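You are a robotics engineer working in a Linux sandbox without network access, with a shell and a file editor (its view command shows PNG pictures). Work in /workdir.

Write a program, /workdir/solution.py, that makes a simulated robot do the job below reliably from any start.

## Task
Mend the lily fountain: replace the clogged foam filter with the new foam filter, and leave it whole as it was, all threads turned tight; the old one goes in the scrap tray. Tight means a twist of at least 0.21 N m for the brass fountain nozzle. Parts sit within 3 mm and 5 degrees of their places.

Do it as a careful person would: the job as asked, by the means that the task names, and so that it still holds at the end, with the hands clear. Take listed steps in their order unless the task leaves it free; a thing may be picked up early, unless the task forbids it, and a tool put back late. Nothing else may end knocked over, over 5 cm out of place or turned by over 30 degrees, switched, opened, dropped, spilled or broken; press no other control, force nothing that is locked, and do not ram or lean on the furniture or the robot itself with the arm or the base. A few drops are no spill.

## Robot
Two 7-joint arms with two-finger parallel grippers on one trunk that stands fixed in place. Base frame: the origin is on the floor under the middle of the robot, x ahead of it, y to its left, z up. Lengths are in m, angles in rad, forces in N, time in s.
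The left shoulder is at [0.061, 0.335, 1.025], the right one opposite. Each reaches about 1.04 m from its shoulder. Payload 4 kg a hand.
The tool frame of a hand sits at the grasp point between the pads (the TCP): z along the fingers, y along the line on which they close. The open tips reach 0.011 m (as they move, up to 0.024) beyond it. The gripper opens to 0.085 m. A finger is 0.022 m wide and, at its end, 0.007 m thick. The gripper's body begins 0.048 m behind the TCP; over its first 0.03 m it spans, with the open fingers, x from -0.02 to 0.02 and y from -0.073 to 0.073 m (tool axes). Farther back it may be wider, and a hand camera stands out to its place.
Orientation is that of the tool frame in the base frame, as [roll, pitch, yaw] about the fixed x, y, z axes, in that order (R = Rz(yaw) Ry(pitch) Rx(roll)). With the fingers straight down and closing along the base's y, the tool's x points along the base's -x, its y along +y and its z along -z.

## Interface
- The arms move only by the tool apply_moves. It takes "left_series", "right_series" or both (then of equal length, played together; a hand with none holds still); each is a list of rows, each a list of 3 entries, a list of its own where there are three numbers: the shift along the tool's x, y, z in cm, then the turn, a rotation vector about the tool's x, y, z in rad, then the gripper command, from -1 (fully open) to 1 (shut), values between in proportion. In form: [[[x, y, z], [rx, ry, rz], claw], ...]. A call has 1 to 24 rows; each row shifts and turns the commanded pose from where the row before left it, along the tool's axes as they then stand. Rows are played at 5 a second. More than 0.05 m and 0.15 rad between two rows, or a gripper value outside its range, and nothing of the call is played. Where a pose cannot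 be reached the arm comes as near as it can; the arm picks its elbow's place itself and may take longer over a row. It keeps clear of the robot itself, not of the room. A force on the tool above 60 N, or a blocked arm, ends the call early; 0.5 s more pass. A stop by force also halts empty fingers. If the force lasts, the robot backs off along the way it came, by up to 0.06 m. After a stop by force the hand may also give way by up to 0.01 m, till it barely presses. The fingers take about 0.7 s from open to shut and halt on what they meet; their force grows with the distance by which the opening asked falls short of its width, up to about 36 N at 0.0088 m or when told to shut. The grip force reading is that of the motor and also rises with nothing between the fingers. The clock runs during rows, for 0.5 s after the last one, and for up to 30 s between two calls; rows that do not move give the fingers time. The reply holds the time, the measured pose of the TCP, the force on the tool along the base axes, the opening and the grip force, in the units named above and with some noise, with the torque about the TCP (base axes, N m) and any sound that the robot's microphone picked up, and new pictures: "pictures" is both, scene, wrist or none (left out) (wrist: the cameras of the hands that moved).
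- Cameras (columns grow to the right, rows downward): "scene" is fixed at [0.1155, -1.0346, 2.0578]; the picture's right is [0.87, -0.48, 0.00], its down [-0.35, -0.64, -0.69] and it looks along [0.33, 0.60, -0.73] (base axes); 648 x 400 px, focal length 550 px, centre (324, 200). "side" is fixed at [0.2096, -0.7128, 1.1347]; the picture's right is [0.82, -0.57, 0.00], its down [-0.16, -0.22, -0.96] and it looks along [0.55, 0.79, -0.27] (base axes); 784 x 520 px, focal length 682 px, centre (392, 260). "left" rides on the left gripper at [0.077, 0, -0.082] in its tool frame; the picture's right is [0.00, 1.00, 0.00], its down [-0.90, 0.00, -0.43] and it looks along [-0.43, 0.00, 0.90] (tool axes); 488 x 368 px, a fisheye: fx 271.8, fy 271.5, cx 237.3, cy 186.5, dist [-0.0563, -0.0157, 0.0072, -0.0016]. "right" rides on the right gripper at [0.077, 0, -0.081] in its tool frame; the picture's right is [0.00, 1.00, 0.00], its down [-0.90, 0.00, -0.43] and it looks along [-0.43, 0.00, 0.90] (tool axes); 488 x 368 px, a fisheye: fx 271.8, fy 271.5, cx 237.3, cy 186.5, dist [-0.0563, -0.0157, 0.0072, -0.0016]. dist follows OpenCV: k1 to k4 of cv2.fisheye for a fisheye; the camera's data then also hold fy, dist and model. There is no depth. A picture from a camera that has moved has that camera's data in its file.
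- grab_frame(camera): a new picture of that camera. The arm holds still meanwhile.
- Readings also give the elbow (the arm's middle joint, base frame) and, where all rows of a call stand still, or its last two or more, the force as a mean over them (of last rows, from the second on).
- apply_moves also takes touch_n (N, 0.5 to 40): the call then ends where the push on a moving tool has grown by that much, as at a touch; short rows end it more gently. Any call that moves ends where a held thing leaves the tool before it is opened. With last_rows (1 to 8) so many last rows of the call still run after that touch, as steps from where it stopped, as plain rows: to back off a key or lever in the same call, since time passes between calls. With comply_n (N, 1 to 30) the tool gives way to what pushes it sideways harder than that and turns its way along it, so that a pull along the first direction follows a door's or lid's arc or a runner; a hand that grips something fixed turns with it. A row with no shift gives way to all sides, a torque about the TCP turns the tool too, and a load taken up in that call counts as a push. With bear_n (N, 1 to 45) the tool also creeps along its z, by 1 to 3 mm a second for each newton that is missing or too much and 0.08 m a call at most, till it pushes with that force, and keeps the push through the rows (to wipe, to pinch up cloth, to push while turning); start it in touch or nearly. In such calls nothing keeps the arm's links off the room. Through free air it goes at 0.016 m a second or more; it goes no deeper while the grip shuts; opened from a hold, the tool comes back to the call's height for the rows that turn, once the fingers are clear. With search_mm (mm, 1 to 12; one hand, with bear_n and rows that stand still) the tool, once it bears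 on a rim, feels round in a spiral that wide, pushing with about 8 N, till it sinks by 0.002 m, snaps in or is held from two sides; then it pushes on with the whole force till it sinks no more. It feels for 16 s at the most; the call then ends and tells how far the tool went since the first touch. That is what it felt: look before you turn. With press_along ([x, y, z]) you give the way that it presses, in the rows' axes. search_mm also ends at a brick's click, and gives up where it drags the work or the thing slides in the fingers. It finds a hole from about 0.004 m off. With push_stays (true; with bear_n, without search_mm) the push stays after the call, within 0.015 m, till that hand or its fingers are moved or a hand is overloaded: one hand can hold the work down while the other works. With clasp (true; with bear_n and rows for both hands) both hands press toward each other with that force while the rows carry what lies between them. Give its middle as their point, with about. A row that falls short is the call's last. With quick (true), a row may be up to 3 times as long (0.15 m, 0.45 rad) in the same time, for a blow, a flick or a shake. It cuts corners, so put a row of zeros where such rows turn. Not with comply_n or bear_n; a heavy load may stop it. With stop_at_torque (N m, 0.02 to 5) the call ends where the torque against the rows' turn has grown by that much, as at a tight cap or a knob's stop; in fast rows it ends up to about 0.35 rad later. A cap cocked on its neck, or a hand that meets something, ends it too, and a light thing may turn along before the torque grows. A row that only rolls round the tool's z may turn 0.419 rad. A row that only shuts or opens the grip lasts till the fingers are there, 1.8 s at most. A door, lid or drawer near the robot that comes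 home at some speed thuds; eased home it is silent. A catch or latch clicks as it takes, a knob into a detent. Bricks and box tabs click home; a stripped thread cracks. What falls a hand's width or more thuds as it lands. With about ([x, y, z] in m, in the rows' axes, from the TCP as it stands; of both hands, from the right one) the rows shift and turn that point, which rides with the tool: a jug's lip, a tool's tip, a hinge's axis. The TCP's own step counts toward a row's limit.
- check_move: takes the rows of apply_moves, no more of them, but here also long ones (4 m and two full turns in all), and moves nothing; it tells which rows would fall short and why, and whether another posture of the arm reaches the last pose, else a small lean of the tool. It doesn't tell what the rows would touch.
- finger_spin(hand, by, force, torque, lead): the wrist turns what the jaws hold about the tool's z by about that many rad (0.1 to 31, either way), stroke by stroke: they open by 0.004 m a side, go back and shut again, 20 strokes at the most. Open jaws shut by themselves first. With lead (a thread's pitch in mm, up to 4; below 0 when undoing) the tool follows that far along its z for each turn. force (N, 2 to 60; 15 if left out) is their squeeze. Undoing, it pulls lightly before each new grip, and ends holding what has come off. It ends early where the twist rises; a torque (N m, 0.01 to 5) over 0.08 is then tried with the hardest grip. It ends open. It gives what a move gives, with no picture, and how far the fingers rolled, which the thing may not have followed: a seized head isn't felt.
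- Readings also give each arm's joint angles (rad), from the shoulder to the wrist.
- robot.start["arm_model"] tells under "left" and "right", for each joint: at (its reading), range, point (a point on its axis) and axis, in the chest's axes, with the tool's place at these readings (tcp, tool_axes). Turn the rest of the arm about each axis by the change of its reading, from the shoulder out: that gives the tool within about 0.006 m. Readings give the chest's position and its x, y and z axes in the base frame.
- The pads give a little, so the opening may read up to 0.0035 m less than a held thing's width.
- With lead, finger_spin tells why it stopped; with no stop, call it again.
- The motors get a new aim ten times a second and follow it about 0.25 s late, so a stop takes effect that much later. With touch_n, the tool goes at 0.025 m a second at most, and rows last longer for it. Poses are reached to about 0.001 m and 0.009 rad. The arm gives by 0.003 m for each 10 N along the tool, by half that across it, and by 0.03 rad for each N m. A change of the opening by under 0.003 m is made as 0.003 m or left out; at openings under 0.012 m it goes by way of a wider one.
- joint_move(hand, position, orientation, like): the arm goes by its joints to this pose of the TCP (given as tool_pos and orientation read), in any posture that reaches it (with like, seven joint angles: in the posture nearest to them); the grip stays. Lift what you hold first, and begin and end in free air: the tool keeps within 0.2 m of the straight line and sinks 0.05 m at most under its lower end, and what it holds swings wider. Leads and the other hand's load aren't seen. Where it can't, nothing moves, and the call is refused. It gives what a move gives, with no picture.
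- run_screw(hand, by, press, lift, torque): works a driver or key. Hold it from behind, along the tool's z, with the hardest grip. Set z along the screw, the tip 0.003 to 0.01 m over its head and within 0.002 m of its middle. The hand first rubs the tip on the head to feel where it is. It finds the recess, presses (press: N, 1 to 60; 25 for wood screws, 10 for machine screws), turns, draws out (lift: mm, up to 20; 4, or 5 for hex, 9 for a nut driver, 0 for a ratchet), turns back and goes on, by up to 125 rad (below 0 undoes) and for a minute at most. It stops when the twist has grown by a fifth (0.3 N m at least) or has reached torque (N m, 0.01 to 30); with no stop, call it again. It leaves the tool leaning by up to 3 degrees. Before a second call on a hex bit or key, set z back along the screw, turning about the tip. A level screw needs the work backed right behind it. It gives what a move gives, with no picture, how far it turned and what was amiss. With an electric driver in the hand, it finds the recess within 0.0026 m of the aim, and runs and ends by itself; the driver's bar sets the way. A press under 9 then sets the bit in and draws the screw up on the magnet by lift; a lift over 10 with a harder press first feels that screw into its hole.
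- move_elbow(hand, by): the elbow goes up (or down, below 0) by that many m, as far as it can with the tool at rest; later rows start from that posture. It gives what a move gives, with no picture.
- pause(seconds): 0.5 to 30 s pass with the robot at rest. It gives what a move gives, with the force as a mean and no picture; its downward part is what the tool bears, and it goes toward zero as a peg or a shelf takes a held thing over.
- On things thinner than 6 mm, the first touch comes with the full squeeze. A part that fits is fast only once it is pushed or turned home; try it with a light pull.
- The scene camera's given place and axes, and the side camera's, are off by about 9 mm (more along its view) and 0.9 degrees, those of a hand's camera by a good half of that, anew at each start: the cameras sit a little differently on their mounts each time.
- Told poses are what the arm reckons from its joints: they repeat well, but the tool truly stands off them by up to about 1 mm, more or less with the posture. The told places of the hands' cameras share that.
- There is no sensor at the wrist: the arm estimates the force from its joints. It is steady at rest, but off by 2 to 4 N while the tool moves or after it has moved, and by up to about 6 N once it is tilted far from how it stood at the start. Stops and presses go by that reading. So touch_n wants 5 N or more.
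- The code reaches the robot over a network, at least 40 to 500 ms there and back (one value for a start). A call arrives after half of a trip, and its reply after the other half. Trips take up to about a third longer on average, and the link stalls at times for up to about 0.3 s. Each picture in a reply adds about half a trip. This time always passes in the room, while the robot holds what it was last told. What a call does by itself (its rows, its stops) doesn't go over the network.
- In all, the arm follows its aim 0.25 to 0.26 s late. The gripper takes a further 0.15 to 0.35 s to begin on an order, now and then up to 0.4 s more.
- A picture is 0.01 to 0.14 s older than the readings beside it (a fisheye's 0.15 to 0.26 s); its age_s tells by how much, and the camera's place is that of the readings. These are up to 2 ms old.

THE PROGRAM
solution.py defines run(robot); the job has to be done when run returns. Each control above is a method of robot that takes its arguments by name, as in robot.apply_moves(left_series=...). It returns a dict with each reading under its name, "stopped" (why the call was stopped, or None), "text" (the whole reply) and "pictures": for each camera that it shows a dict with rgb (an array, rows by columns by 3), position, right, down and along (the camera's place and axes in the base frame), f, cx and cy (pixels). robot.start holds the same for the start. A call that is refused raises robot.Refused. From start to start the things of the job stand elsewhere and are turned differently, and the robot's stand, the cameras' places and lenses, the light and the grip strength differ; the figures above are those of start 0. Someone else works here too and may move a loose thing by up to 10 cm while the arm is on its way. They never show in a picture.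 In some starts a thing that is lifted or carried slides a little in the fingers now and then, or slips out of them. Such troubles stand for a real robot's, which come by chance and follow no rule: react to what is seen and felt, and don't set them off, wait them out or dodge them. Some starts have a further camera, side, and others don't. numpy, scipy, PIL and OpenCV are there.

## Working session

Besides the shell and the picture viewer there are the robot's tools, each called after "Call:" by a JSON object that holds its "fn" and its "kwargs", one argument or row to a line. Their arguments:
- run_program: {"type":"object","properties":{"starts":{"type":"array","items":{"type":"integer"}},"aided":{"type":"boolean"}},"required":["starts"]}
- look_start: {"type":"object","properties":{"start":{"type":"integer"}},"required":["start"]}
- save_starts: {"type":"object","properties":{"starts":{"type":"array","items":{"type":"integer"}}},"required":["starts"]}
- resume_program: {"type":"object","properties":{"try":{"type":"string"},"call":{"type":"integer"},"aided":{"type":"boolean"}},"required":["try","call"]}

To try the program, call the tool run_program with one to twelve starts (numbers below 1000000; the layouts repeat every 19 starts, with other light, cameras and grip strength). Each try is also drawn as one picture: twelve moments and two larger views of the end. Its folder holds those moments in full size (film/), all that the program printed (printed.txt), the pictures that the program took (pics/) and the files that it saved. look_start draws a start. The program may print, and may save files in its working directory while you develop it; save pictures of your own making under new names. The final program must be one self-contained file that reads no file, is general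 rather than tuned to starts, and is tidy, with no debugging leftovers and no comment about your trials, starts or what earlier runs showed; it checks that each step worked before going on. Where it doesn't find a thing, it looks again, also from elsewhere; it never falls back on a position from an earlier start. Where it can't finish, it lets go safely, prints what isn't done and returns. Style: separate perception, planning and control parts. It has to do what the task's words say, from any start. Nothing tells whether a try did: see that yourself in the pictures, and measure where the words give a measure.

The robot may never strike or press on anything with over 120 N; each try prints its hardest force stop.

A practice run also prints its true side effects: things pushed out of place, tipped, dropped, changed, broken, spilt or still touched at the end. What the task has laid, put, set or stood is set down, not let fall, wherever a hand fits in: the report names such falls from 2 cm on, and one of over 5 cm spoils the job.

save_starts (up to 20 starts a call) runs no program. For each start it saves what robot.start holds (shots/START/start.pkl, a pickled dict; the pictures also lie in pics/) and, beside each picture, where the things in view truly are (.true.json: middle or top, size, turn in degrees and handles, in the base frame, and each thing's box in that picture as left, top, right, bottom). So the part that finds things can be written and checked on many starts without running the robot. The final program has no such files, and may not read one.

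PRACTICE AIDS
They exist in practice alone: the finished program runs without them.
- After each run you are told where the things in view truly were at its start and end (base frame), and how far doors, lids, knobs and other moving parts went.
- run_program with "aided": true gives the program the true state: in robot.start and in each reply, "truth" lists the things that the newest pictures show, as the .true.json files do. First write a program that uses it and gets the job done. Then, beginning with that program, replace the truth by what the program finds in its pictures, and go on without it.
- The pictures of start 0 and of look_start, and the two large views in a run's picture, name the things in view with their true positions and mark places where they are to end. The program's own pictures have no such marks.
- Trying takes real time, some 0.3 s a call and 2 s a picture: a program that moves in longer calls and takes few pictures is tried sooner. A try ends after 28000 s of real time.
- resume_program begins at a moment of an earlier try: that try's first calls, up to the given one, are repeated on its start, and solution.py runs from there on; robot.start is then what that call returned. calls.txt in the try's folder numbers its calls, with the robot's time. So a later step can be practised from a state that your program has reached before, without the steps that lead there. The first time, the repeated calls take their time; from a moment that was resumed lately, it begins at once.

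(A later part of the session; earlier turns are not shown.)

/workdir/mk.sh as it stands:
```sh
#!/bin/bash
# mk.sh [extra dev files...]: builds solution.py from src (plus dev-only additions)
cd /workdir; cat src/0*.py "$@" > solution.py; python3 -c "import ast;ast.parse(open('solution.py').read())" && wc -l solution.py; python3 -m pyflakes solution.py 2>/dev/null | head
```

Call:
{"fn": "run_program", "kwargs": {
  "starts": [312,313,314,315,316,317,318,319,320,321,322,323]
}}

```text
start 312: the program ran to its end; ended at 593 s after 362 calls; force stops 0; side effects: none; picture: runs/021_start312/film.png
truly, at the start (base frame, m): fountain basin middle [0.535, 0.113, 0.826], turned -80.0 degrees; new foam filter middle [0.592, 0.412, 0.752], turned -14.0 degrees; pump cover middle [0.535, 0.113, 0.785], turned -80.0 degrees; large lily dish middle [0.535, 0.113, 0.836], turned -80.0 degrees; small lily dish middle [0.535, 0.113, 0.879], turned -80.0 degrees; brass fountain nozzle middle [0.535, 0.113, 0.916], turned -80.0 degrees; scrap top [0.502, -0.114, 0.744], turned -80.0 degrees; scrap tray middle [0.502, -0.114, 0.751], turned -80.0 degrees
truly, at the end (base frame, m): fountain basin middle [0.535, 0.113, 0.826], turned -80.0 degrees; new foam filter middle [0.534, 0.114, 0.768], turned -45.0 degrees; pump cover middle [0.535, 0.113, 0.785], turned -80.0 degrees; large lily dish middle [0.535, 0.113, 0.836], turned -79.0 degrees; small lily dish middle [0.535, 0.113, 0.879], turned -77.0 degrees; brass fountain nozzle middle [0.535, 0.113, 0.916], turned -33.0 degrees; clogged foam filter middle [0.497, -0.115, 0.756], turned -101.0 degrees; scrap top [0.502, -0.114, 0.744], turned -80.0 degrees; scrap tray middle [0.502, -0.114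, 0.751], turned -80.0 degrees
The fountain is mended and the clogged filter is in the scrap tray.

start 313: the program ran to its end; ended at 594 s after 349 calls; force stops 0; side effects: none; picture: runs/021_start313/film.png
truly, at the start (base frame, m): fountain basin middle [0.692, 0.1, 0.826], turned -71.0 degrees; new foam filter middle [0.583, 0.311, 0.752], turned 49.0 degrees; pump cover middle [0.692, 0.1, 0.785], turned -71.0 degrees; large lily dish middle [0.692, 0.1, 0.836], turned -71.0 degrees; small lily dish middle [0.692, 0.1, 0.879], turned -71.0 degrees; brass fountain nozzle middle [0.692, 0.1, 0.916], turned -71.0 degrees; scrap top [0.723, -0.138, 0.744], turned -87.0 degrees; scrap tray middle [0.723, -0.138, 0.751], turned -87.0 degrees
truly, at the end (base frame, m): fountain basin middle [0.692, 0.1, 0.826], turned -71.0 degrees; new foam filter middle [0.691, 0.1, 0.768], turned 21.0 degrees; pump cover middle [0.693, 0.101, 0.785], turned -70.0 degrees; large lily dish middle [0.693, 0.101, 0.836], turned -70.0 degrees; small lily dish middle [0.693, 0.1, 0.879], turned -71.0 degrees; brass fountain nozzle middle [0.692, 0.1, 0.916], turned -43.0 degrees; clogged foam filter middle [0.721, -0.138, 0.756], turned -85.0 degrees; scrap top [0.723, -0.138, 0.744], turned -87.0 degrees
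The fountain is mended and the clogged filter is in the scrap tray.

start 314: the program ran to its end; ended at 1752 s after 988 calls; force stops 0; side effects: none; picture: runs/021_start314/film.png
truly, at the start (base frame, m): fountain basin middle [0.655, 0.17, 0.826], turned -102.0 degrees; new foam filter middle [0.664, 0.345, 0.752], turned 112.0 degrees; pump cover middle [0.655, 0.17, 0.785], turned -102.0 degrees; large lily dish middle [0.655, 0.17, 0.836], turned -102.0 degrees; small lily dish middle [0.655, 0.17, 0.879], turned -102.0 degrees; brass fountain nozzle middle [0.655, 0.17, 0.916], turned -102.0 degrees; scrap top [0.545, -0.106, 0.744], turned -103.0 degrees; scrap tray middle [0.545, -0.106, 0.751], turned -103.0 degrees
truly, at the end (base frame, m): fountain basin middle [0.655, 0.17, 0.826], turned -102.0 degrees; new foam filter middle [0.541, 0.059, 0.752], turned 80.0 degrees; pump cover middle [0.721, 0.019, 0.769], turned -110.0 degrees; large lily dish middle [0.721, 0.36, 0.762], turned -82.0 degrees; small lily dish middle [0.559, 0.32, 0.76], turned -85.0 degrees; brass fountain nozzle middle [0.81, 0.246, 0.757], turned 116.0 degrees; clogged foam filter middle [0.544, -0.103, 0.756], turned -128.0 degrees; scrap top [0.545, -0.106, 0.744], turned -103.0 degrees; scrap tray middle [0.545, -0.106, 0.751], turned -103.0 degrees
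Trying again: the nozzle can't be found.
Trying again: the nozzle can't be found.
Trying again: the nozzle can't be found.
Trying again: the nozzle can't be found.
Trying again: the nozzle can't be found.
The work had to stop: the nozzle can't be found.
Not done: the new filter isn't on the fountain; the pump cover isn't on the fountain; the large dish isn't on the fountain; the small dish isn't on the fountain; the nozzle isn't on the fountain; the nozzle isn't screwed tight.

start 315: the program ran to its end; ended at 669 s after 384 calls; force stops 0; side effects: none; picture: runs/021_start315/film.png
truly, at the start (base frame, m): fountain basin middle [0.582, 0.135, 0.826], turned -38.0 degrees; new foam filter middle [0.618, 0.365, 0.752], turned 109.0 degrees; pump cover middle [0.582, 0.135, 0.785], turned -38.0 degrees; large lily dish middle [0.582, 0.135, 0.836], turned -38.0 degrees; small lily dish middle [0.582, 0.135, 0.879], turned -38.0 degrees; brass fountain nozzle middle [0.582, 0.135, 0.916], turned -38.0 degrees; scrap top [0.652, -0.116, 0.744], turned -104.0 degrees; scrap tray middle [0.652, -0.116, 0.751], turned -104.0 degrees
truly, at the end (base frame, m): fountain basin middle [0.582, 0.135, 0.826], turned -38.0 degrees; new foam filter middle [0.582, 0.135, 0.768], turned 80.0 degrees; pump cover middle [0.581, 0.135, 0.785], turned -29.0 degrees; large lily dish middle [0.582, 0.134, 0.836], turned -37.0 degrees; small lily dish middle [0.582, 0.135, 0.879], turned -36.0 degrees; brass fountain nozzle middle [0.582, 0.135, 0.916], turned 85.0 degrees; clogged foam filter middle [0.65, -0.112, 0.756], turned -54.0 degrees; scrap top [0.652, -0.116, 0.744], turned -104.0 degrees
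The small dish has slipped out of the fingers.
The fountain is mended and the clogged filter is in the scrap tray.

start 316: the program ran to its end; ended at 718 s after 377 calls; force stops 0; side effects: none; picture: runs/021_start316/film.png
truly, at the start (base frame, m): fountain basin middle [0.58, 0.153, 0.826], turned -104.0 degrees; new foam filter middle [0.473, 0.38, 0.752], turned 167.0 degrees; pump cover middle [0.58, 0.153, 0.785], turned -104.0 degrees; large lily dish middle [0.58, 0.153, 0.836], turned -104.0 degrees; small lily dish middle [0.58, 0.153, 0.879], turned -104.0 degrees; brass fountain nozzle middle [0.58, 0.153, 0.916], turned -104.0 degrees; scrap top [0.561, -0.118, 0.744], turned -94.0 degrees; scrap tray middle [0.561, -0.118, 0.751], turned -94.0 degrees; lily fountain leaflet middle [0.843, 0.215, 0.873], turned -83.0 degrees
truly, at the end (base frame, m): fountain basin middle [0.58, 0.153, 0.826], turned -104.0 degrees; new foam filter middle [0.579, 0.154, 0.768], turned 110.0 degrees; pump cover middle [0.579, 0.153, 0.785], turned -103.0 degrees; large lily dish middle [0.58, 0.154, 0.836], turned -103.0 degrees; small lily dish middle [0.58, 0.153, 0.879], turned -106.0 degrees; brass fountain nozzle middle [0.58, 0.153, 0.916], turned 17.0 degrees; clogged foam filter middle [0.561, -0.114, 0.756], turned -126.0 degrees; scrap top [0.561, -0.118, 0.744], turned -94.0 degrees; scrap tray middle [0.561, -0.118, 0.751], turned -94.0 degrees
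The fountain is mended and the clogged filter is in the scrap tray.

start 317: the program ran to its end; ended at 633 s after 368 calls; force stops 0; side effects: none; picture: runs/021_start317/film.png
truly, at the start (base frame, m): fountain basin middle [0.599, 0.169, 0.826], turned -83.0 degrees; new foam filter middle [0.557, 0.448, 0.752], turned -46.0 degrees; pump cover middle [0.599, 0.169, 0.785], turned -83.0 degrees; large lily dish middle [0.599, 0.169, 0.836], turned -83.0 degrees; small lily dish middle [0.599, 0.169, 0.879], turned -83.0 degrees; brass fountain nozzle middle [0.599, 0.169, 0.916], turned -83.0 degrees; scrap top [0.61, -0.077, 0.744], turned -74.0 degrees; scrap tray middle [0.61, -0.077, 0.751], turned -74.0 degrees
truly, at the end (base frame, m): fountain basin middle [0.599, 0.169, 0.826], turned -83.0 degrees; new foam filter middle [0.598, 0.168, 0.768], turned -73.0 degrees; pump cover middle [0.598, 0.169, 0.785], turned -83.0 degrees; large lily dish middle [0.599, 0.169, 0.836], turned -83.0 degrees; small lily dish middle [0.599, 0.169, 0.879], turned -83.0 degrees; brass fountain nozzle middle [0.599, 0.169, 0.916], turned 51.0 degrees; clogged foam filter middle [0.61, -0.075, 0.756], turned -103.0 degrees; scrap top [0.61, -0.077, 0.744], turned -74.0 degrees; scrap tray middle [0.61, -0.077, 0.751], turned -74.0 degrees
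The fountain is mended and the clogged filter is in the scrap tray.

start 318: the program ran to its end; ended at 640 s after 408 calls; force stops 0; side effects: none; picture: runs/021_start318/film.png
truly, at the start (base frame, m): fountain basin middle [0.58, 0.044, 0.826], turned -109.0 degrees; new foam filter middle [0.654, 0.249, 0.752], turned -17.0 degrees; pump cover middle [0.58, 0.044, 0.785], turned -109.0 degrees; large lily dish middle [0.58, 0.044, 0.836], turned -109.0 degrees; small lily dish middle [0.58, 0.044, 0.879], turned -109.0 degrees; brass fountain nozzle middle [0.58, 0.044, 0.916], turned -109.0 degrees; scrap top [0.581, -0.184, 0.744], turned -88.0 degrees; scrap tray middle [0.581, -0.184, 0.751], turned -88.0 degrees; lily fountain leaflet middle [0.861, 0.125, 0.873], turned -85.0 degrees
truly, at the end (base frame, m): fountain basin middle [0.58, 0.044, 0.826], turned -109.0 degrees; new foam filter middle [0.581, 0.044, 0.768], turned -30.0 degrees; pump cover middle [0.579, 0.045, 0.785], turned -110.0 degrees; large lily dish middle [0.58, 0.045, 0.836], turned -109.0 degrees; small lily dish middle [0.58, 0.044, 0.879], turned -109.0 degrees; brass fountain nozzle middle [0.58, 0.044, 0.916], turned 70.0 degrees; clogged foam filter middle [0.58, -0.184, 0.756], turned -125.0 degrees; scrap top [0.581, -0.184, 0.744], turned -88.0 degrees
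The fountain is mended and the clogged filter is in the scrap tray.

start 319: the program ran to its end; ended at 613 s after 371 calls; force stops 0; side effects: none; picture: runs/021_start319/film.png
truly, at the start (base frame, m): fountain basin middle [0.571, 0.135, 0.826], turned -116.0 degrees; new foam filter middle [0.659, 0.346, 0.752], turned -113.0 degrees; pump cover middle [0.571, 0.135, 0.785], turned -116.0 degrees; large lily dish middle [0.571, 0.135, 0.836], turned -116.0 degrees; small lily dish middle [0.571, 0.135, 0.879], turned -116.0 degrees; brass fountain nozzle middle [0.571, 0.135, 0.916], turned -116.0 degrees; scrap top [0.491, -0.091, 0.744], turned -93.0 degrees; scrap tray middle [0.491, -0.091, 0.751], turned -93.0 degrees
truly, at the end (base frame, m): fountain basin middle [0.571, 0.135, 0.826], turned -116.0 degrees; new foam filter middle [0.57, 0.135, 0.768], turned -132.0 degrees; pump cover middle [0.57, 0.135, 0.785], turned -114.0 degrees; large lily dish middle [0.571, 0.136, 0.836], turned -116.0 degrees; small lily dish middle [0.571, 0.135, 0.879], turned -114.0 degrees; brass fountain nozzle middle [0.571, 0.135, 0.916], turned -24.0 degrees; clogged foam filter middle [0.488, -0.09, 0.756], turned -139.0 degrees; scrap top [0.491, -0.091, 0.744], turned -93.0 degrees; scrap tray middle [0.491, -0.091, 0.751], turned -93.0 degrees
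The fountain is mended and the clogged filter is in the scrap tray.

start 320: the program ran to its end; ended at 696 s after 379 calls; force stops 0; side effects: none; picture: runs/021_start320/film.png
truly, at the start (base frame, m): fountain basin middle [0.499, 0.042, 0.826], turned -81.0 degrees; new foam filter middle [0.445, 0.299, 0.752], turned 89.0 degrees; pump cover middle [0.499, 0.042, 0.785], turned -81.0 degrees; large lily dish middle [0.499, 0.042, 0.836], turned -81.0 degrees; small lily dish middle [0.499, 0.042, 0.879], turned -81.0 degrees; brass fountain nozzle middle [0.499, 0.042, 0.916], turned -81.0 degrees; scrap top [0.532, -0.21, 0.744], turned -119.0 degrees; scrap tray middle [0.532, -0.21, 0.751], turned -119.0 degrees; lily fountain leaflet middle [0.75, 0.031, 0.873], turned -89.0 degrees
truly, at the end (base frame, m): fountain basin middle [0.499, 0.042, 0.826], turned -81.0 degrees; new foam filter middle [0.499, 0.043, 0.768], turned 37.0 degrees; pump cover middle [0.499, 0.043, 0.785], turned -80.0 degrees; large lily dish middle [0.499, 0.042, 0.836], turned -80.0 degrees; small lily dish middle [0.499, 0.042, 0.879], turned -81.0 degrees; brass fountain nozzle middle [0.499, 0.042, 0.916], turned 7.0 degrees; clogged foam filter middle [0.531, -0.209, 0.756], turned -97.0 degrees; scrap top [0.532, -0.21, 0.744], turned -119.0 degrees; lily fountain leaflet middle [0.75, 0.031, 0.873], turned -89.0 degrees
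The fountain is mended and the clogged filter is in the scrap tray.

start 321: the program ran to its end; ended at 678 s after 383 calls; force stops 0; side effects: none; picture: runs/021_start321/film.png
truly, at the start (base frame, m): fountain basin middle [0.576, 0.163, 0.826], turned -97.0 degrees; new foam filter middle [0.442, 0.367, 0.752], turned 77.0 degrees; pump cover middle [0.576, 0.163, 0.785], turned -97.0 degrees; large lily dish middle [0.576, 0.163, 0.836], turned -97.0 degrees; small lily dish middle [0.576, 0.163, 0.879], turned -97.0 degrees; brass fountain nozzle middle [0.576, 0.163, 0.916], turned -97.0 degrees; scrap top [0.516, -0.084, 0.744], turned -117.0 degrees; scrap tray middle [0.516, -0.084, 0.751], turned -117.0 degrees
truly, at the end (base frame, m): fountain basin middle [0.575, 0.162, 0.826], turned -97.0 degrees; new foam filter middle [0.574, 0.162, 0.768], turned 22.0 degrees; pump cover middle [0.575, 0.162, 0.785], turned -98.0 degrees; large lily dish middle [0.575, 0.162, 0.836], turned -98.0 degrees; small lily dish middle [0.575, 0.163, 0.879], turned -98.0 degrees; brass fountain nozzle middle [0.575, 0.162, 0.916], turned 10.0 degrees; clogged foam filter middle [0.513, -0.085, 0.756], turned -122.0 degrees; scrap top [0.516, -0.084, 0.744], turned -117.0 degrees; scrap tray middle [0.516, -0.084, 0.751], turned -117.0 degrees
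The fountain is mended and the clogged filter is in the scrap tray.

start 322: the program ran to its end; ended at 591 s after 371 calls; force stops 0; side effects: none; picture: runs/021_start322/film.png
truly, at the start (base frame, m): fountain basin middle [0.56, 0.198, 0.826], turned -52.0 degrees; new foam filter middle [0.608, 0.439, 0.752], turned -14.0 degrees; pump cover middle [0.56, 0.198, 0.785], turned -52.0 degrees; large lily dish middle [0.56, 0.198, 0.836], turned -52.0 degrees; small lily dish middle [0.56, 0.198, 0.879], turned -52.0 degrees; brass fountain nozzle middle [0.56, 0.198, 0.916], turned -52.0 degrees; scrap top [0.455, -0.061, 0.744], turned -63.0 degrees; scrap tray middle [0.455, -0.061, 0.751], turned -63.0 degrees
truly, at the end (base frame, m): fountain basin middle [0.56, 0.198, 0.826], turned -52.0 degrees; new foam filter middle [0.559, 0.198, 0.768], turned -36.0 degrees; pump cover middle [0.559, 0.198, 0.785], turned -52.0 degrees; large lily dish middle [0.559, 0.197, 0.836], turned -52.0 degrees; small lily dish middle [0.559, 0.198, 0.879], turned -52.0 degrees; brass fountain nozzle middle [0.56, 0.198, 0.916], turned 43.0 degrees; clogged foam filter middle [0.46, -0.068, 0.756], turned -82.0 degrees; scrap top [0.455, -0.061, 0.744], turned -63.0 degrees; scrap tray middle [0.455, -0.061, 0.751], turned -63.0 degrees
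The fountain is mended and the clogged filter is in the scrap tray.

start 323: the program ran to its end; ended at 803 s after 381 calls; force stops 0; side effects: none; picture: runs/021_start323/film.png
truly, at the start (base frame, m): fountain basin middle [0.623, -0.028, 0.826], turned -83.0 degrees; new foam filter middle [0.694, 0.311, 0.752], turned -90.0 degrees; pump cover middle [0.623, -0.028, 0.785], turned -83.0 degrees; large lily dish middle [0.623, -0.028, 0.836], turned -83.0 degrees; small lily dish middle [0.623, -0.028, 0.879], turned -83.0 degrees; brass fountain nozzle middle [0.623, -0.028, 0.916], turned -83.0 degrees; scrap top [0.722, -0.259, 0.744], turned -58.0 degrees
truly, at the end (base frame, m): fountain basin middle [0.623, -0.028, 0.826], turned -83.0 degrees; new foam filter middle [0.623, -0.029, 0.768], turned -119.0 degrees; pump cover middle [0.623, -0.029, 0.785], turned -83.0 degrees; large lily dish middle [0.624, -0.029, 0.836], turned -83.0 degrees; small lily dish middle [0.623, -0.028, 0.879], turned -83.0 degrees; brass fountain nozzle middle [0.623, -0.028, 0.916], turned -65.0 degrees; clogged foam filter middle [0.724, -0.259, 0.756], turned -92.0 degrees; scrap top [0.721, -0.26, 0.744], turned -58.0 degrees
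The fountain is mended and the clogged filter is in the scrap tray.
```

View /workdir/runs/021_start314/film.png

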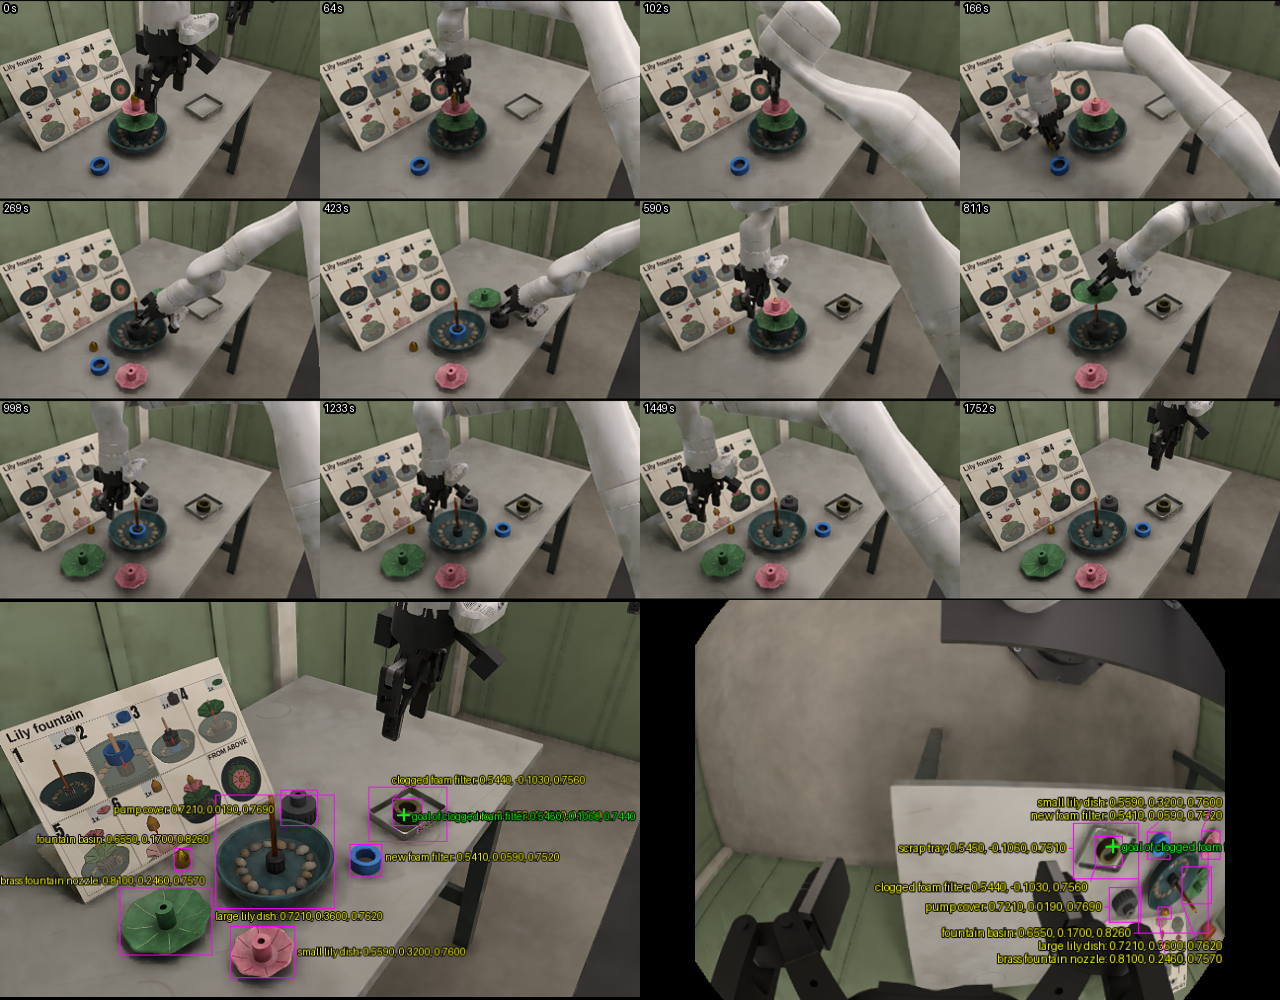

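```bash
cd /workdir; cp solution.py good_021.py; ls runs/021_start314 runs/021_start314/pics | head -20; ls runs/021_start314/pics | wc -l; sed -n 1,5p runs/021_start314/calls.txt | cut -c1-200; grep -n grab_frame runs/021_start314/calls.txt | cut -c1-40 | sed -n 1,70p | tr '\n' ' '
```

```text
runs/021_start314:
calls.txt
film
film.png
pics
printed.txt
solution.py

runs/021_start314/pics:
000_left.json
000_left.png
000_right.json
000_right.png
000_scene.json
000_scene.png
000_side.json
000_side.png
008_left.json
008_left.png
012_left.json
538
1 5.1 s apply_moves
2 6.6 s apply_moves
3 22.1 s joint_move
4 24.0 s apply_moves
5 25.2 s pause
6:6 25.5 s grab_frame 9:9 29.7 s grab_frame 12:12 33.2 s grab_frame 15:15 39.0 s grab_frame 18:18 44.3 s grab_frame 21:21 48.8 s grab_frame 25:25 56.5 s grab_frame 29:29 65.1 s grab_frame 32:32 68.5 s grab_frame 35:35 73.3 s grab_frame 43:43 82.5 s grab_frame 83:83 162.8 s grab_frame 89:89 171.8 s grab_frame 95:95 189.8 s grab_frame 102:102 198.8 s grab_frame 105:105 203.8 s grab_frame 108:108 209.9 s grab_frame 114:114 219.0 s grab_frame 118:118 225.5 s grab_frame 125:125 234.5 s grab_frame 128:128 241.0 s grab_frame 131:131 247.1 s grab_frame 137:137 256.1 s grab_frame 141:141 263.0 s grab_frame 145:145 269.2 s grab_frame 149:149 278.8 s grab_frame 152:152 284.5 s grab_frame 158:158 293.3 s grab_frame 162:162 300.2 s grab_frame 168:168 314.9 s grab_frame 171:171 320.7 s grab_frame 173:173 322.3 s grab_frame 176:176 326.4 s grab_frame 182:182 335.2 s grab_frame 185:185 339.2 s grab_frame 189:189 347.8 s grab_frame 193:193 353.7 s grab_frame 197:197 357.7 s grab_frame 200:200 361.9 s grab_frame 206:206 370.6 s grab_frame 210:210 376.0 s grab_frame 214:214 381.9 s grab_frame 218:218 386.1 s grab_frame 221:221 392.6 s grab_frame 233:233 411.9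 s grab_frame 237:237 418.5 s grab_frame 241:241 424.4 s grab_frame 245:245 428.6 s grab_frame 248:248 434.7 s grab_frame 257:257 451.7 s grab_frame 261:261 458.4 s grab_frame 265:265 464.2 s grab_frame 269:269 468.5 s grab_frame 272:272 475.0 s grab_frame 282:282 499.9 s grab_frame 285:285 505.0 s grab_frame 289:289 510.9 s grab_frame 294:294 516.0 s grab_frame 297:297 522.4 s grab_frame 304:304 532.4 s grab_frame 308:308 539.2 s grab_frame 312:312 544.9 s grab_frame 316:316 552.6 s grab_frame 319:319 556.9 s grab_frame 322:322 561.2 s grab_frame 325:325 567.4 s grab_frame 328:328 571.1 s grab_frame 331:331 574.4 s grab_frame 335:335 582.5 s grab_frame 339:339 592.1 s grab_frame 
```

```bash
cd /workdir; cat dev/wrap.py; echo '{}' > dev/drops.json; ./mk.sh dev/wrap.py
```

```text
# ======================= DEV ONLY =======================
import pickle as _pk, sys as _sys, traceback as _tb, time as _time
np.set_printoptions(precision=1,suppress=True,linewidth=200)
_L=None; _T={}; _N=[0,0]; _M=[None]
_KEY={SMALL:'small lily',LARGE:'large lily',COVER:'pump cover',OLD:'clogged',NEW:'new foam',NOZZLE:'nozzle'}
def log(*a): print(*a,file=_L,flush=True)
def _tr(part):
    t=next((t for k,t in _T.items() if _KEY[part] in k),None); return t
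def _err(part,pose):
    t=_tr(part)
    if t is None or pose is None: return ''
    return f"err {(pose.on_axis(part.shape.height/2)-t['centre'])*1000} lean {math.degrees(pose.lean):.0f}/{t['tilt']}"
class _Robot:
    def __init__(s,r): s.r=r; s.start=r.start; s.Refused=r.Refused
    def __getattr__(s,name):
        def call(**kw):
            _N[1]+=1; rep=getattr(s.r,name)(**kw); fr=[f.name for f in _tb.extract_stack()[-7:-1] if f.name not in('play','<genexpr>','call','w','note')]
            for t in rep.get('truth') or []: _T[t['name']]=t
            if name=='grab_frame':
                _N[0]+=1; m=_M[0]
                _pk.dump(dict(pic=rep['pictures']['left'],rep={k:v for k,v in m.arm.reading.items() if k not in('pictures','text','truth')},truth=rep.get('truth'),mount=m.mount,white=m.white),open(f'snap_{_N[0]:03d}_{fr[-2]}_left.pkl','wb')); log(f'   snap {_N[0]} {fr[-2]}')
            elif name!='pause':
                o={k:(len(v) if 'series' in k else v) for k,v in kw.items() if k not in('press_along','hand','like','position','orientation')}; h=[l for l in rep['text'].split('\n') if 'heard' in l]
                log(f"#{_N[1]} {rep['time_s']:.0f}s {'>'.join(fr[-2:])}",*o.values(),rep['left_tool_pos'],'F',rep['left_contact_force'],'w',rep['left_gripper_width'],rep['left_grip_force'],'q',np.array(rep['left_joint angles']),(rep['stopped'] or '')[:150].replace('(left hand)',''),*h)
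            return rep
        return call
def _hook(cls,name,after):
    f=getattr(cls,name)
    def w(self,*a,**k):
        try: r=f(self,*a,**k)
        except Exception as e: log(f'  !{name} {e!r}'); raise
        s=after(self,r,*a)
        if s is not None: log(f'  ={name}',s)
        return r
    setattr(cls,name,w)
def _fe(m): 
    t=_T.get('fountain basin'); return '' if t is None else (m-np.array(t['centre'])+0.0855*UP)*1000
_hook(Worker,'calibrate',lambda s,r,*a:f'mount {s.mount*1000} foot {r[0]*1000} {_fe(r[0])} sup {r[2]:.2f}')
_hook(Worker,'check_load',lambda s,r:f'{s.part.name} held {s.held.p*1000} tilt {upright_tilt(s.held):.2f} {_err(s.part,r.tool@s.held)}')
_hook(Worker,'still_there',lambda s,r,p:f'{p.name} {r} {_err(p,s.site.loose[p])}')
_hook(Site,'record',lambda s,r,p,q:f'{p.name} {q and q.p*1000} {_err(p,q)}')
_hook(Worker,'inspect',lambda s,r,p,q:f'{p.name} {r is not None} guess {_err(p,q)} final {_err(p,r)}')
_hook(Worker,'fountain_stayed',lambda s,r,v:f'{r} {_fe(s.site.foot)}')
_hook(Worker,'locate_tray',lambda s,r:f"{s.site.tray.p*1000} {(s.site.tray.p-_T['scrap']['top'])*1000 if 'scrap' in _T else ''}")
_hook(Mender,'nozzle_rise',lambda s,r:f"{r if r is None else round(r*1000,1)} {(_tr(NOZZLE) or {}).get('centre')} {(_tr(NOZZLE) or {}).get('yaw')}")
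_hook(Mender,'holds_twist',lambda s,r:r)
def _pp(p): return None if p is None else (p.p,p.R)
def _dump(s,f):
    t=s.site
    _pk.dump(dict(foot=t.foot,homes={k.name:_pp(v) for k,v in t.homes.items()},stack=[p.name for p in t.stack],loose={k.name:_pp(v) for k,v in t.loose.items()},tray=_pp(t.tray),top=np.packbits(t.top>0),ground=np.packbits(t.ground),mount=s.mount,white=s.white,part=s.part and s.part.name,held=_pp(s.held),bias=_pp(s.bias),claw=s.arm.claw,tight=s.tight,hand=(s.arm.hand.p,s.arm.hand.azimuth,s.arm.hand.tilt),opening=s.arm.opening),open(f,'wb'))
_hook(Mender,'survey',lambda s,r:_dump(s,f'state_{_N[1]:03d}.pkl'))
def _state(s,r):
    _dump(s,f'state_{_N[1]:03d}.pkl')
    return f"STEP call {_N[1]} hold {s.part and s.part.name} stack {[p.name[:5] for p in s.site.stack]} loose { {p.name[:5]:None if q is None else (q.p*1000).round().tolist() for p,q in s.site.loose.items()} }"
_hook(Mender,'step',_state)
for _n in ('fit','find_part'):
    def _mk(f,_n=_n):
        def w(*a,**k):
            r=f(*a,**k); c=_tb.extract_stack()[-2].name
            if c[0]!='<' and c not in('find_part','find_basin','fit_lobes'): log(f'     {_n} in {c}:', [((q.p*1000).round().tolist(),round(q.lean,2),round(float(u),2)) for q,u in r[:3]] if _n=='find_part' else f'sup {r[1]:.2f} d {(r[0].p-a[2].p)*1000}')
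            return r
        return w
    globals()[_n]=_mk(globals()[_n])
_init=Mender.__init__
def _i(s,r): _init(s,r); _M[0]=s
Mender.__init__=_i
# deliberate drops, to practise the recovery
import os as _os, json as _json
_K=_os.getcwd().split('start')[-1].split('_')[0]
_D=_json.load(open('/workdir/dev/drops.json')).get(_K)
if _D:
    _travel=Worker.travel
    def _t(s,goal):
        if _D.get('done') or s.part is None or not s.part.name.startswith(_D['part']): return _travel(s,goal)
        _D['n']=_D.get('n',1)-1
        if _D['n']>0: return _travel(s,goal)
        _D['done']=1; arm=s.arm; part=s.part
        poses=[arm.pose]+[h.pose for h in straightened(route(s.site,arm.hand,goal,s.body(),0.015))]
        rows=[r for a,b in zip(poses,poses[1:]) for r in rows_between(a,b,arm.claw,0.02)]
        k=_D['row']%len(rows); arm.claw=1-2*(part.opening+0.005)/FULL_OPENING
        rows=rows[:k]+[[r[0],r[1],arm.claw] for r in (rows[k:]+[[[0,0,0],[0,0,0],0]]*5)[:6]]
        log('DROP',_D,len(rows)); arm.play(rows); arm.wait(1.5); raise Lost
    Worker.travel=_t
    _step=Mender.step
    def _s(s):
        if _D.get('done') and _D.get('stop',1) and not s.part and all(s.site.stands(p) or s.site.in_tray(p) for p in s.site.loose): log('RECOVERED'); print('RECOVERED'); return False
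        return _step(s)
    Mender.step=_s
_run=run
def run(robot):
    global _L
    _L=open('log.txt','w'); t=_time.time()
    for x in robot.start.get('truth') or []: _T[x['name']]=x
    try: _run(_Robot(robot))
    except Exception: _tb.print_exc(file=_L); _L.flush(); print(_tb.format_exc()[-600:])
    log('real',_time.time()-t)
1904 solution.py
```

```bash
cd /workdir; cat > dev/drops.json <<'E'
{"14":{"part":"pump","row":3},"2":{"part":"pump","row":2},"6":{"part":"pump","row":5},"7":{"part":"pump","row":7},
"17":{"part":"pump","row":7,"n":2},"21":{"part":"pump","row":-3,"n":2,"stop":0}}
E
```

```text
(no output)
```

Call:
{"fn": "run_program", "kwargs": {
  "starts": [314,14,2,6,7,17,21],
  "aided": true
}}

```text
start 314: the program ran to its end; ended at 759 s after 416 calls; force stops 0; side effects: none; picture: runs/022_start314/film.png
truly, at the start (base frame, m): fountain basin middle [0.655, 0.17, 0.826], turned -102.0 degrees; new foam filter middle [0.664, 0.345, 0.752], turned 112.0 degrees; pump cover middle [0.655, 0.17, 0.785], turned -102.0 degrees; large lily dish middle [0.655, 0.17, 0.836], turned -102.0 degrees; small lily dish middle [0.655, 0.17, 0.879], turned -102.0 degrees; brass fountain nozzle middle [0.655, 0.17, 0.916], turned -102.0 degrees; scrap top [0.545, -0.106, 0.744], turned -103.0 degrees; scrap tray middle [0.545, -0.106, 0.751], turned -103.0 degrees
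truly, at the end (base frame, m): fountain basin middle [0.655, 0.17, 0.826], turned -102.0 degrees; new foam filter middle [0.654, 0.17, 0.768], turned 89.0 degrees; pump cover middle [0.655, 0.171, 0.785], turned -101.0 degrees; large lily dish middle [0.655, 0.17, 0.836], turned -101.0 degrees; small lily dish middle [0.654, 0.17, 0.879], turned -102.0 degrees; brass fountain nozzle middle [0.655, 0.17, 0.916], turned 94.0 degrees; clogged foam filter middle [0.543, -0.105, 0.756], turned -128.0 degrees; scrap top [0.545, -0.106, 0.744], turned -103.0 degrees; scrap tray middle [0.545, -0.106, 0.751], turned -103.0 degrees
Trying again: the fingers have missed the new filter.
The fountain is mended and the clogged filter is in the scrap tray.

start 14: the program ran to its end; ended at 335 s after 191 calls; force stops 0; side effects: none; picture: runs/022_start14/film.png
truly, at the start (base frame, m): fountain basin middle [0.58, 0.045, 0.826], turned -109.0 degrees; new foam filter middle [0.654, 0.25, 0.752], turned -17.0 degrees; pump cover middle [0.58, 0.045, 0.785], turned -109.0 degrees; large lily dish middle [0.58, 0.045, 0.836], turned -109.0 degrees; small lily dish middle [0.58, 0.045, 0.879], turned -109.0 degrees; brass fountain nozzle middle [0.58, 0.045, 0.916], turned -109.0 degrees; scrap top [0.581, -0.184, 0.744], turned -88.0 degrees; scrap tray middle [0.581, -0.184, 0.751], turned -88.0 degrees
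truly, at the end (base frame, m): fountain basin middle [0.58, 0.044, 0.826], turned -109.0 degrees; new foam filter middle [0.654, 0.25, 0.752], turned -17.0 degrees; pump cover middle [0.479, -0.299, 0.769], turned 157.0 degrees; large lily dish middle [0.58, 0.4, 0.762], turned -74.0 degrees; small lily dish middle [0.699, -0.101, 0.76], turned -100.0 degrees; brass fountain nozzle middle [0.5, 0.28, 0.757], turned 100.0 degrees; clogged foam filter middle [0.58, 0.046, 0.768], turned -109.0 degrees; scrap top [0.581, -0.184, 0.744], turned -88.0 degrees
The pump cover has slipped out of the fingers.
RECOVERED
Not done: the clogged filter isn't in the scrap tray; the new filter isn't on the fountain; the pump cover isn't on the fountain; the large dish isn't on the fountain; the small dish isn't on the fountain; the nozzle isn't on the fountain; the nozzle isn't screwed tight.

start 2: the program ran to its end; ended at 334 s after 194 calls; force stops 0; side effects: none; picture: runs/022_start2/film.png
truly, at the start (base frame, m): fountain basin middle [0.732, 0.145, 0.826], turned -88.0 degrees; new foam filter middle [0.564, 0.368, 0.752], turned 5.0 degrees; pump cover middle [0.732, 0.145, 0.785], turned -88.0 degrees; large lily dish middle [0.732, 0.145, 0.836], turned -88.0 degrees; small lily dish middle [0.732, 0.145, 0.879], turned -88.0 degrees; brass fountain nozzle middle [0.732, 0.145, 0.916], turned -88.0 degrees; scrap top [0.738, -0.079, 0.744], turned -92.0 degrees; scrap tray middle [0.738, -0.079, 0.751], turned -92.0 degrees
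truly, at the end (base frame, m): fountain basin middle [0.732, 0.145, 0.826], turned -88.0 degrees; new foam filter middle [0.564, 0.368, 0.752], turned 5.0 degrees; pump cover middle [0.581, 0.22, 0.769], turned 138.0 degrees; large lily dish middle [0.7, 0.42, 0.762], turned -64.0 degrees; small lily dish middle [0.819, 0.339, 0.76], turned -72.0 degrees; brass fountain nozzle middle [0.741, 0.301, 0.757], turned 21.0 degrees; clogged foam filter middle [0.732, 0.145, 0.768], turned -88.0 degrees; scrap top [0.738, -0.079, 0.744], turned -92.0 degrees
The pump cover has slipped out of the fingers.
RECOVERED
Not done: the clogged filter isn't in the scrap tray; the new filter isn't on the fountain; the pump cover isn't on the fountain; the large dish isn't on the fountain; the small dish isn't on the fountain; the nozzle isn't on the fountain; the nozzle isn't screwed tight.

start 6: the program ran to its end; ended at 484 s after 285 calls; force stops 0; side effects: none; picture: runs/022_start6/film.png
truly, at the start (base frame, m): fountain basin middle [0.719, 0.105, 0.826], turned -90.0 degrees; new foam filter middle [0.691, 0.277, 0.752], turned -129.0 degrees; pump cover middle [0.719, 0.105, 0.785], turned -90.0 degrees; large lily dish middle [0.719, 0.105, 0.836], turned -90.0 degrees; small lily dish middle [0.719, 0.105, 0.879], turned -90.0 degrees; brass fountain nozzle middle [0.719, 0.105, 0.916], turned -90.0 degrees; scrap top [0.611, -0.104, 0.744], turned -74.0 degrees; scrap tray middle [0.611, -0.104, 0.751], turned -74.0 degrees
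truly, at the end (base frame, m): fountain basin middle [0.719, 0.105, 0.826], turned -90.0 degrees; new foam filter middle [0.691, 0.277, 0.752], turned -129.0 degrees; pump cover middle [0.56, 0.379, 0.769], turned 87.0 degrees; large lily dish middle [0.74, 0.419, 0.762], turned -63.0 degrees; small lily dish middle [0.736, -0.08, 0.76], turned -97.0 degrees; brass fountain nozzle middle [0.58, 0.179, 0.757], turned 35.0 degrees; clogged foam filter middle [0.718, 0.104, 0.768], turned -91.0 degrees; scrap top [0.611, -0.104, 0.744], turned -74.0 degrees; scrap tray middle [0.611, -0.104, 0.751], turned -74.0 degrees
The pump cover has slipped out of the fingers.
RECOVERED
Not done: the clogged filter isn't in the scrap tray; the new filter isn't on the fountain; the pump cover isn't on the fountain; the large dish isn't on the fountain; the small dish isn't on the fountain; the nozzle isn't on the fountain; the nozzle isn't screwed tight.

start 7: the program ran to its end; ended at 390 s after 237 calls; force stops 0; side effects: none; picture: runs/022_start7/film.png
truly, at the start (base frame, m): fountain basin middle [0.581, 0.164, 0.826], turned -98.0 degrees; new foam filter middle [0.631, 0.357, 0.752], turned -43.0 degrees; pump cover middle [0.581, 0.164, 0.785], turned -98.0 degrees; large lily dish middle [0.581, 0.164, 0.836], turned -98.0 degrees; small lily dish middle [0.581, 0.164, 0.879], turned -98.0 degrees; brass fountain nozzle middle [0.581, 0.164, 0.916], turned -98.0 degrees; scrap top [0.562, -0.159, 0.744], turned -88.0 degrees; scrap tray middle [0.562, -0.159, 0.751], turned -88.0 degrees
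truly, at the end (base frame, m): fountain basin middle [0.581, 0.163, 0.826], turned -98.0 degrees; new foam filter middle [0.631, 0.357, 0.752], turned -43.0 degrees; pump cover middle [0.499, 0.441, 0.769], turned 162.0 degrees; large lily dish middle [0.759, 0.401, 0.762], turned -74.0 degrees; small lily dish middle [0.619, -0.02, 0.76], turned -112.0 degrees; brass fountain nozzle middle [0.48, 0.045, 0.757], turned 37.0 degrees; clogged foam filter middle [0.581, 0.163, 0.768], turned -98.0 degrees; scrap top [0.562, -0.159, 0.744], turned -88.0 degrees
The pump cover has slipped out of the fingers.
RECOVERED
Not done: the clogged filter isn't in the scrap tray; the new filter isn't on the fountain; the pump cover isn't on the fountain; the large dish isn't on the fountain; the small dish isn't on the fountain; the nozzle isn't on the fountain; the nozzle isn't screwed tight.

start 17: the program ran to its end; ended at 552 s after 284 calls; force stops 0; side effects: none; picture: runs/022_start17/film.png
truly, at the start (base frame, m): fountain basin middle [0.575, 0.163, 0.826], turned -97.0 degrees; new foam filter middle [0.442, 0.367, 0.752], turned 77.0 degrees; pump cover middle [0.575, 0.163, 0.785], turned -97.0 degrees; large lily dish middle [0.575, 0.163, 0.836], turned -97.0 degrees; small lily dish middle [0.575, 0.163, 0.879], turned -97.0 degrees; brass fountain nozzle middle [0.575, 0.163, 0.916], turned -97.0 degrees; scrap top [0.516, -0.084, 0.744], turned -117.0 degrees; scrap tray middle [0.516, -0.084, 0.751], turned -117.0 degrees
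truly, at the end (base frame, m): fountain basin middle [0.576, 0.163, 0.826], turned -97.0 degrees; new foam filter middle [0.574, 0.163, 0.768], turned 23.0 degrees; pump cover middle [0.48, 0.301, 0.769], turned 105.0 degrees; large lily dish middle [0.66, 0.4, 0.762], turned -87.0 degrees; small lily dish middle [0.66, 0.0, 0.76], turned -108.0 degrees; brass fountain nozzle middle [0.58, 0.318, 0.757], turned 53.0 degrees; clogged foam filter middle [0.515, -0.08, 0.756], turned -121.0 degrees; scrap top [0.516, -0.084, 0.744], turned -117.0 degrees; scrap tray middle [0.516, -0.084, 0.751], turned -117.0 degrees
The pump cover has slipped out of the fingers.
RECOVERED
Not done: the pump cover isn't on the fountain; the large dish isn't on the fountain; the small dish isn't on the fountain; the nozzle isn't on the fountain; the nozzle isn't screwed tight.

start 21: the program ran to its end; ended at 772 s after 470 calls; force stops 0; side effects: none; picture: runs/022_start21/film.png
truly, at the start (base frame, m): fountain basin middle [0.732, 0.145, 0.826], turned -88.0 degrees; new foam filter middle [0.564, 0.368, 0.752], turned 5.0 degrees; pump cover middle [0.732, 0.145, 0.785], turned -88.0 degrees; large lily dish middle [0.732, 0.145, 0.836], turned -88.0 degrees; small lily dish middle [0.732, 0.145, 0.879], turned -88.0 degrees; brass fountain nozzle middle [0.732, 0.145, 0.916], turned -88.0 degrees; scrap top [0.738, -0.079, 0.744], turned -92.0 degrees
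truly, at the end (base frame, m): fountain basin middle [0.732, 0.145, 0.826], turned -88.0 degrees; new foam filter middle [0.733, 0.145, 0.768], turned -4.0 degrees; pump cover middle [0.732, 0.146, 0.785], turned 167.0 degrees; large lily dish middle [0.732, 0.145, 0.836], turned -88.0 degrees; small lily dish middle [0.731, 0.145, 0.879], turned -86.0 degrees; brass fountain nozzle middle [0.732, 0.145, 0.916], turned -33.0 degrees; clogged foam filter middle [0.735, -0.078, 0.756], turned -104.0 degrees; scrap top [0.738, -0.079, 0.744], turned -92.0 degrees
The new filter has slipped out of the fingers.
The pump cover has slipped out of the fingers.
The fountain is mended and the clogged filter is in the scrap tray.
```

```bash
cd /workdir; n=$(grep -n '!step' runs/022_start314/log.txt | head -1 | cut -d: -f1); sed -n "$((n-26)),$((n+32))p" runs/022_start314/log.txt | grep -v snap | sed 's/ q \[.*//; s/  */ /g' | cut -c1-190; cat runs/021_start314/pics/008_left.json | head -c 700; ls runs/021_start314/pics | grep png | sed -n '62,100p' | tr '\n' ' '
```

```text
 fit in near: sup 1.00 d [ 0.9 -0. -0.8]
 =check_load new filter held [-0.2 -0. 28.9] tilt -0.00 err [-0.5 0.1 -0.7] lean 0/0
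#183 346s travel>follow 6 [0.6192, 0.42, 0.828] F [0.1, 0.1, -0.3] w 0.0473 3.9
 fit in near: sup 1.00 d [ 0.2 0.2 -0. ]
 =check_load new filter held [-0.4 0.1 28.9] tilt -0.00 err [-0.3 0.2 -1.3] lean 0/0
#186 350s creep>follow 4 12 [0.62, 0.4198, 0.779] F [0.6, -0.7, -0.1] w 0.0473 3.7
#187 352s lower>shift 5 5 [0.6198, 0.4196, 0.7678] F [-0.4, 0.7, 3.1] w 0.0475 4.2
#188 353s let_go>grip 1 [0.6198, 0.4194, 0.7669] F [1.2, -0.6, 1.2] w 0.0653 0.0
#189 355s set_down>shift 3 [0.6195, 0.4197, 0.8272] F [0.5, -0.2, -1.4] w 0.0653 0.1
 =record new filter [619.9 419.2 739.1] err [-0.1 -0.8 -0.9] lean 0/0
 =step STEP call 191 hold None stack [] loose {'nozzl': [739.0, 300.0, 739.0], 'small': [558.0, 319.0, 739.0], 'large': [700.0, -39.0, 739.0], 'pump ': [578.0, 20.0, 739.0], 'clogg': [543.0,
#192 358s pick_up>grip 1 [0.6197, 0.4195, 0.827] F [0.4, -0.1, -1.0] w 0.0703 0.1
#193 360s travel>follow 9 [0.6152, 0.4184, 0.8252] F [-0.2, -0.6, -1.0] w 0.0703 0.1
 =record new filter [620.1 419.4 739.2] err [ 0.1 -0.6 -0.8] lean 0/0
 =still_there new filter True err [ 0.1 -0.6 -0.6] lean 0/0
#196 364s creep>follow 2 12 [0.6164, 0.4173, 0.794] F [-0.9, 0.5, 1.3] w 0.0703 0.0
#197 366s lower>shift 8 7 [0.6157, 0.4175, 0.7645] F [-0.6, -0.1, 0.5] w 0.0703 0.1
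 =record new filter [620.3 419.3 739.5] err [ 0.3 -0.7 -0.5] lean 0/0
 =still_there new filter True err [ 0.3 -0.7 -0.6] lean 0/0
#200 370s close_on>grip 1 [0.6153, 0.4172, 0.7647] F [-1.2, 0.5, -0.9] w 0.0456 0.1
#201 371s let_go>grip 1 [0.6153, 0.4174, 0.7644] F [-1.1, 0.4, 0.0] w 0.0655 0.1
#202 372s pick_up>shift 4 [0.6156, 0.4175, 0.8251] F [-1.4, 0.4, -1.2] w 0.0655 0.2
 !step Failure('the fingers have missed the new filter')
#203 376s travel>follow 12 [0.501, 0.3597, 1.0794] F [-0.2, -0.4, 0.0] w 0.0655 0.1
#206 381s travel>follow 10 [0.4895, 0.1203, 1.0902] F [-0.2, 0.0, -0.4] w 0.0655 0.0
#209 386s travel>follow 10 [0.4495, -0.12, 1.0799] F [-0.9, 0.3, -0.7] w 0.0655 0.1
 fit in take_stock: sup 0.86 d [-1.1 -1.4 0. ]
 fit in take_stock: sup 1.00 d [-1.1 -0.4 0. ]
 fit in take_stock: sup 0.99 d [-0.6 -0.3 0. ]
 fit in take_stock: sup 0.87 d [-0.2 -0.1 0. ]
 fit in take_stock: sup 0.93 d [ 0.4 -0.9 0. ]
 =step STEP call 211 hold None stack [] loose {'nozzl': [739.0, 300.0, 739.0], 'small': [558.0, 319.0, 739.0], 'large': [700.0, -39.0, 739.0], 'pump ': [578.0, 20.0, 739.0], 'clogg': [543.0,
#212 393s travel>follow 18 [0.499, 0.3588, 1.0812] F [1.2, 0.2, 0.0] w 0.0655 0.2
#215 398s travel>follow 10 [0.4909, 0.1212, 1.089] F [-0.7, 1.7, -0.1] w 0.0655 0.0
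#218 403s travel>follow 10 [0.45, -0.1203, 1.081] F [0.5, 0.1, -0.6] w 0.0655 0.0
 find_part in search: [([620.0, 419.0, 740.0], 0.02, 0.99)]
#221 410s travel>follow 24 [0.5822, 0.5035, 0.8748] F [0.1, -0.8, -0.3] w 0.0655 0.1
#224 414s travel>follow 8 [0.6841, 0.3521, 0.8731] F [-1.1, 0.9, 0.0] w 0.0655 0.0
#227 418s travel>follow 5 [0.6813, 0.4604, 0.9039] F [0.1, -1.6, -0.1] w 0.0655 0.0
#230 425s travel>follow 24 [0.6148, 0.4223, 0.8913] F [1.8, 0.1, 0.2] w 0.0655 0.1
#231 426s travel>follow 1 [0.6121, 0.4207, 0.8908] F [0.6, 0.2, -0.9] w 0.0655 0.1
 find_part in inspect: [([621.0, 420.0, 739.0], 0.02, 1.0)]
 =inspect new filter True guess err [-1.8 -0.7 -0. ] lean 1/0 final err [-1.1 -0.5 -0.6] lean 1/0
 =record new filter [620.7 419.6 739.4] err [-1.1 -0.5 -0.6] lean 1/0
 =step STEP call 233 hold None stack [] loose {'nozzl': [739.0, 300.0, 739.0], 'small': [558.0, 319.0, 739.0], 'large': [700.0, -39.0, 739.0], 'pump ': [578.0, 20.0, 739.0], 'clogg': [543.0,
{"position": [0.4136, 0.3369, 1.149], "right": [-0.2525, 0.9676, 0.0041], "down": [0.8033, 0.2073, 0.5583], "along": [0.5394, 0.1444, -0.8296], "f": 271.8, "cx": 237.3, "cy": 186.5, "fy": 271.5, "dist": [-0.0563, -0.0157, 0.0072, -0.0016], "model": "fisheye", "age_s": 0.189}250_left.png 254_left.png 257_left.png 270_left.png 274_left.png 279_left.png 283_left.png 286_left.png 296_left.png 300_left.png 304_left.png 308_left.png 312_left.png 323_left.png 326_left.png 330_left.png 335_left.png 338_left.png 346_left.png 350_left.png 354_left.png 358_left.png 362_left.png 365_left.png 368_left.png 371_left.png 374_left.png 378_left.png 383_left.png 386_left.png 389_left.png 393_left.png 396_left.png 400_left.png 403_left.png 407_left.png 411_left.png 414_left.png 417_left.png 
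```

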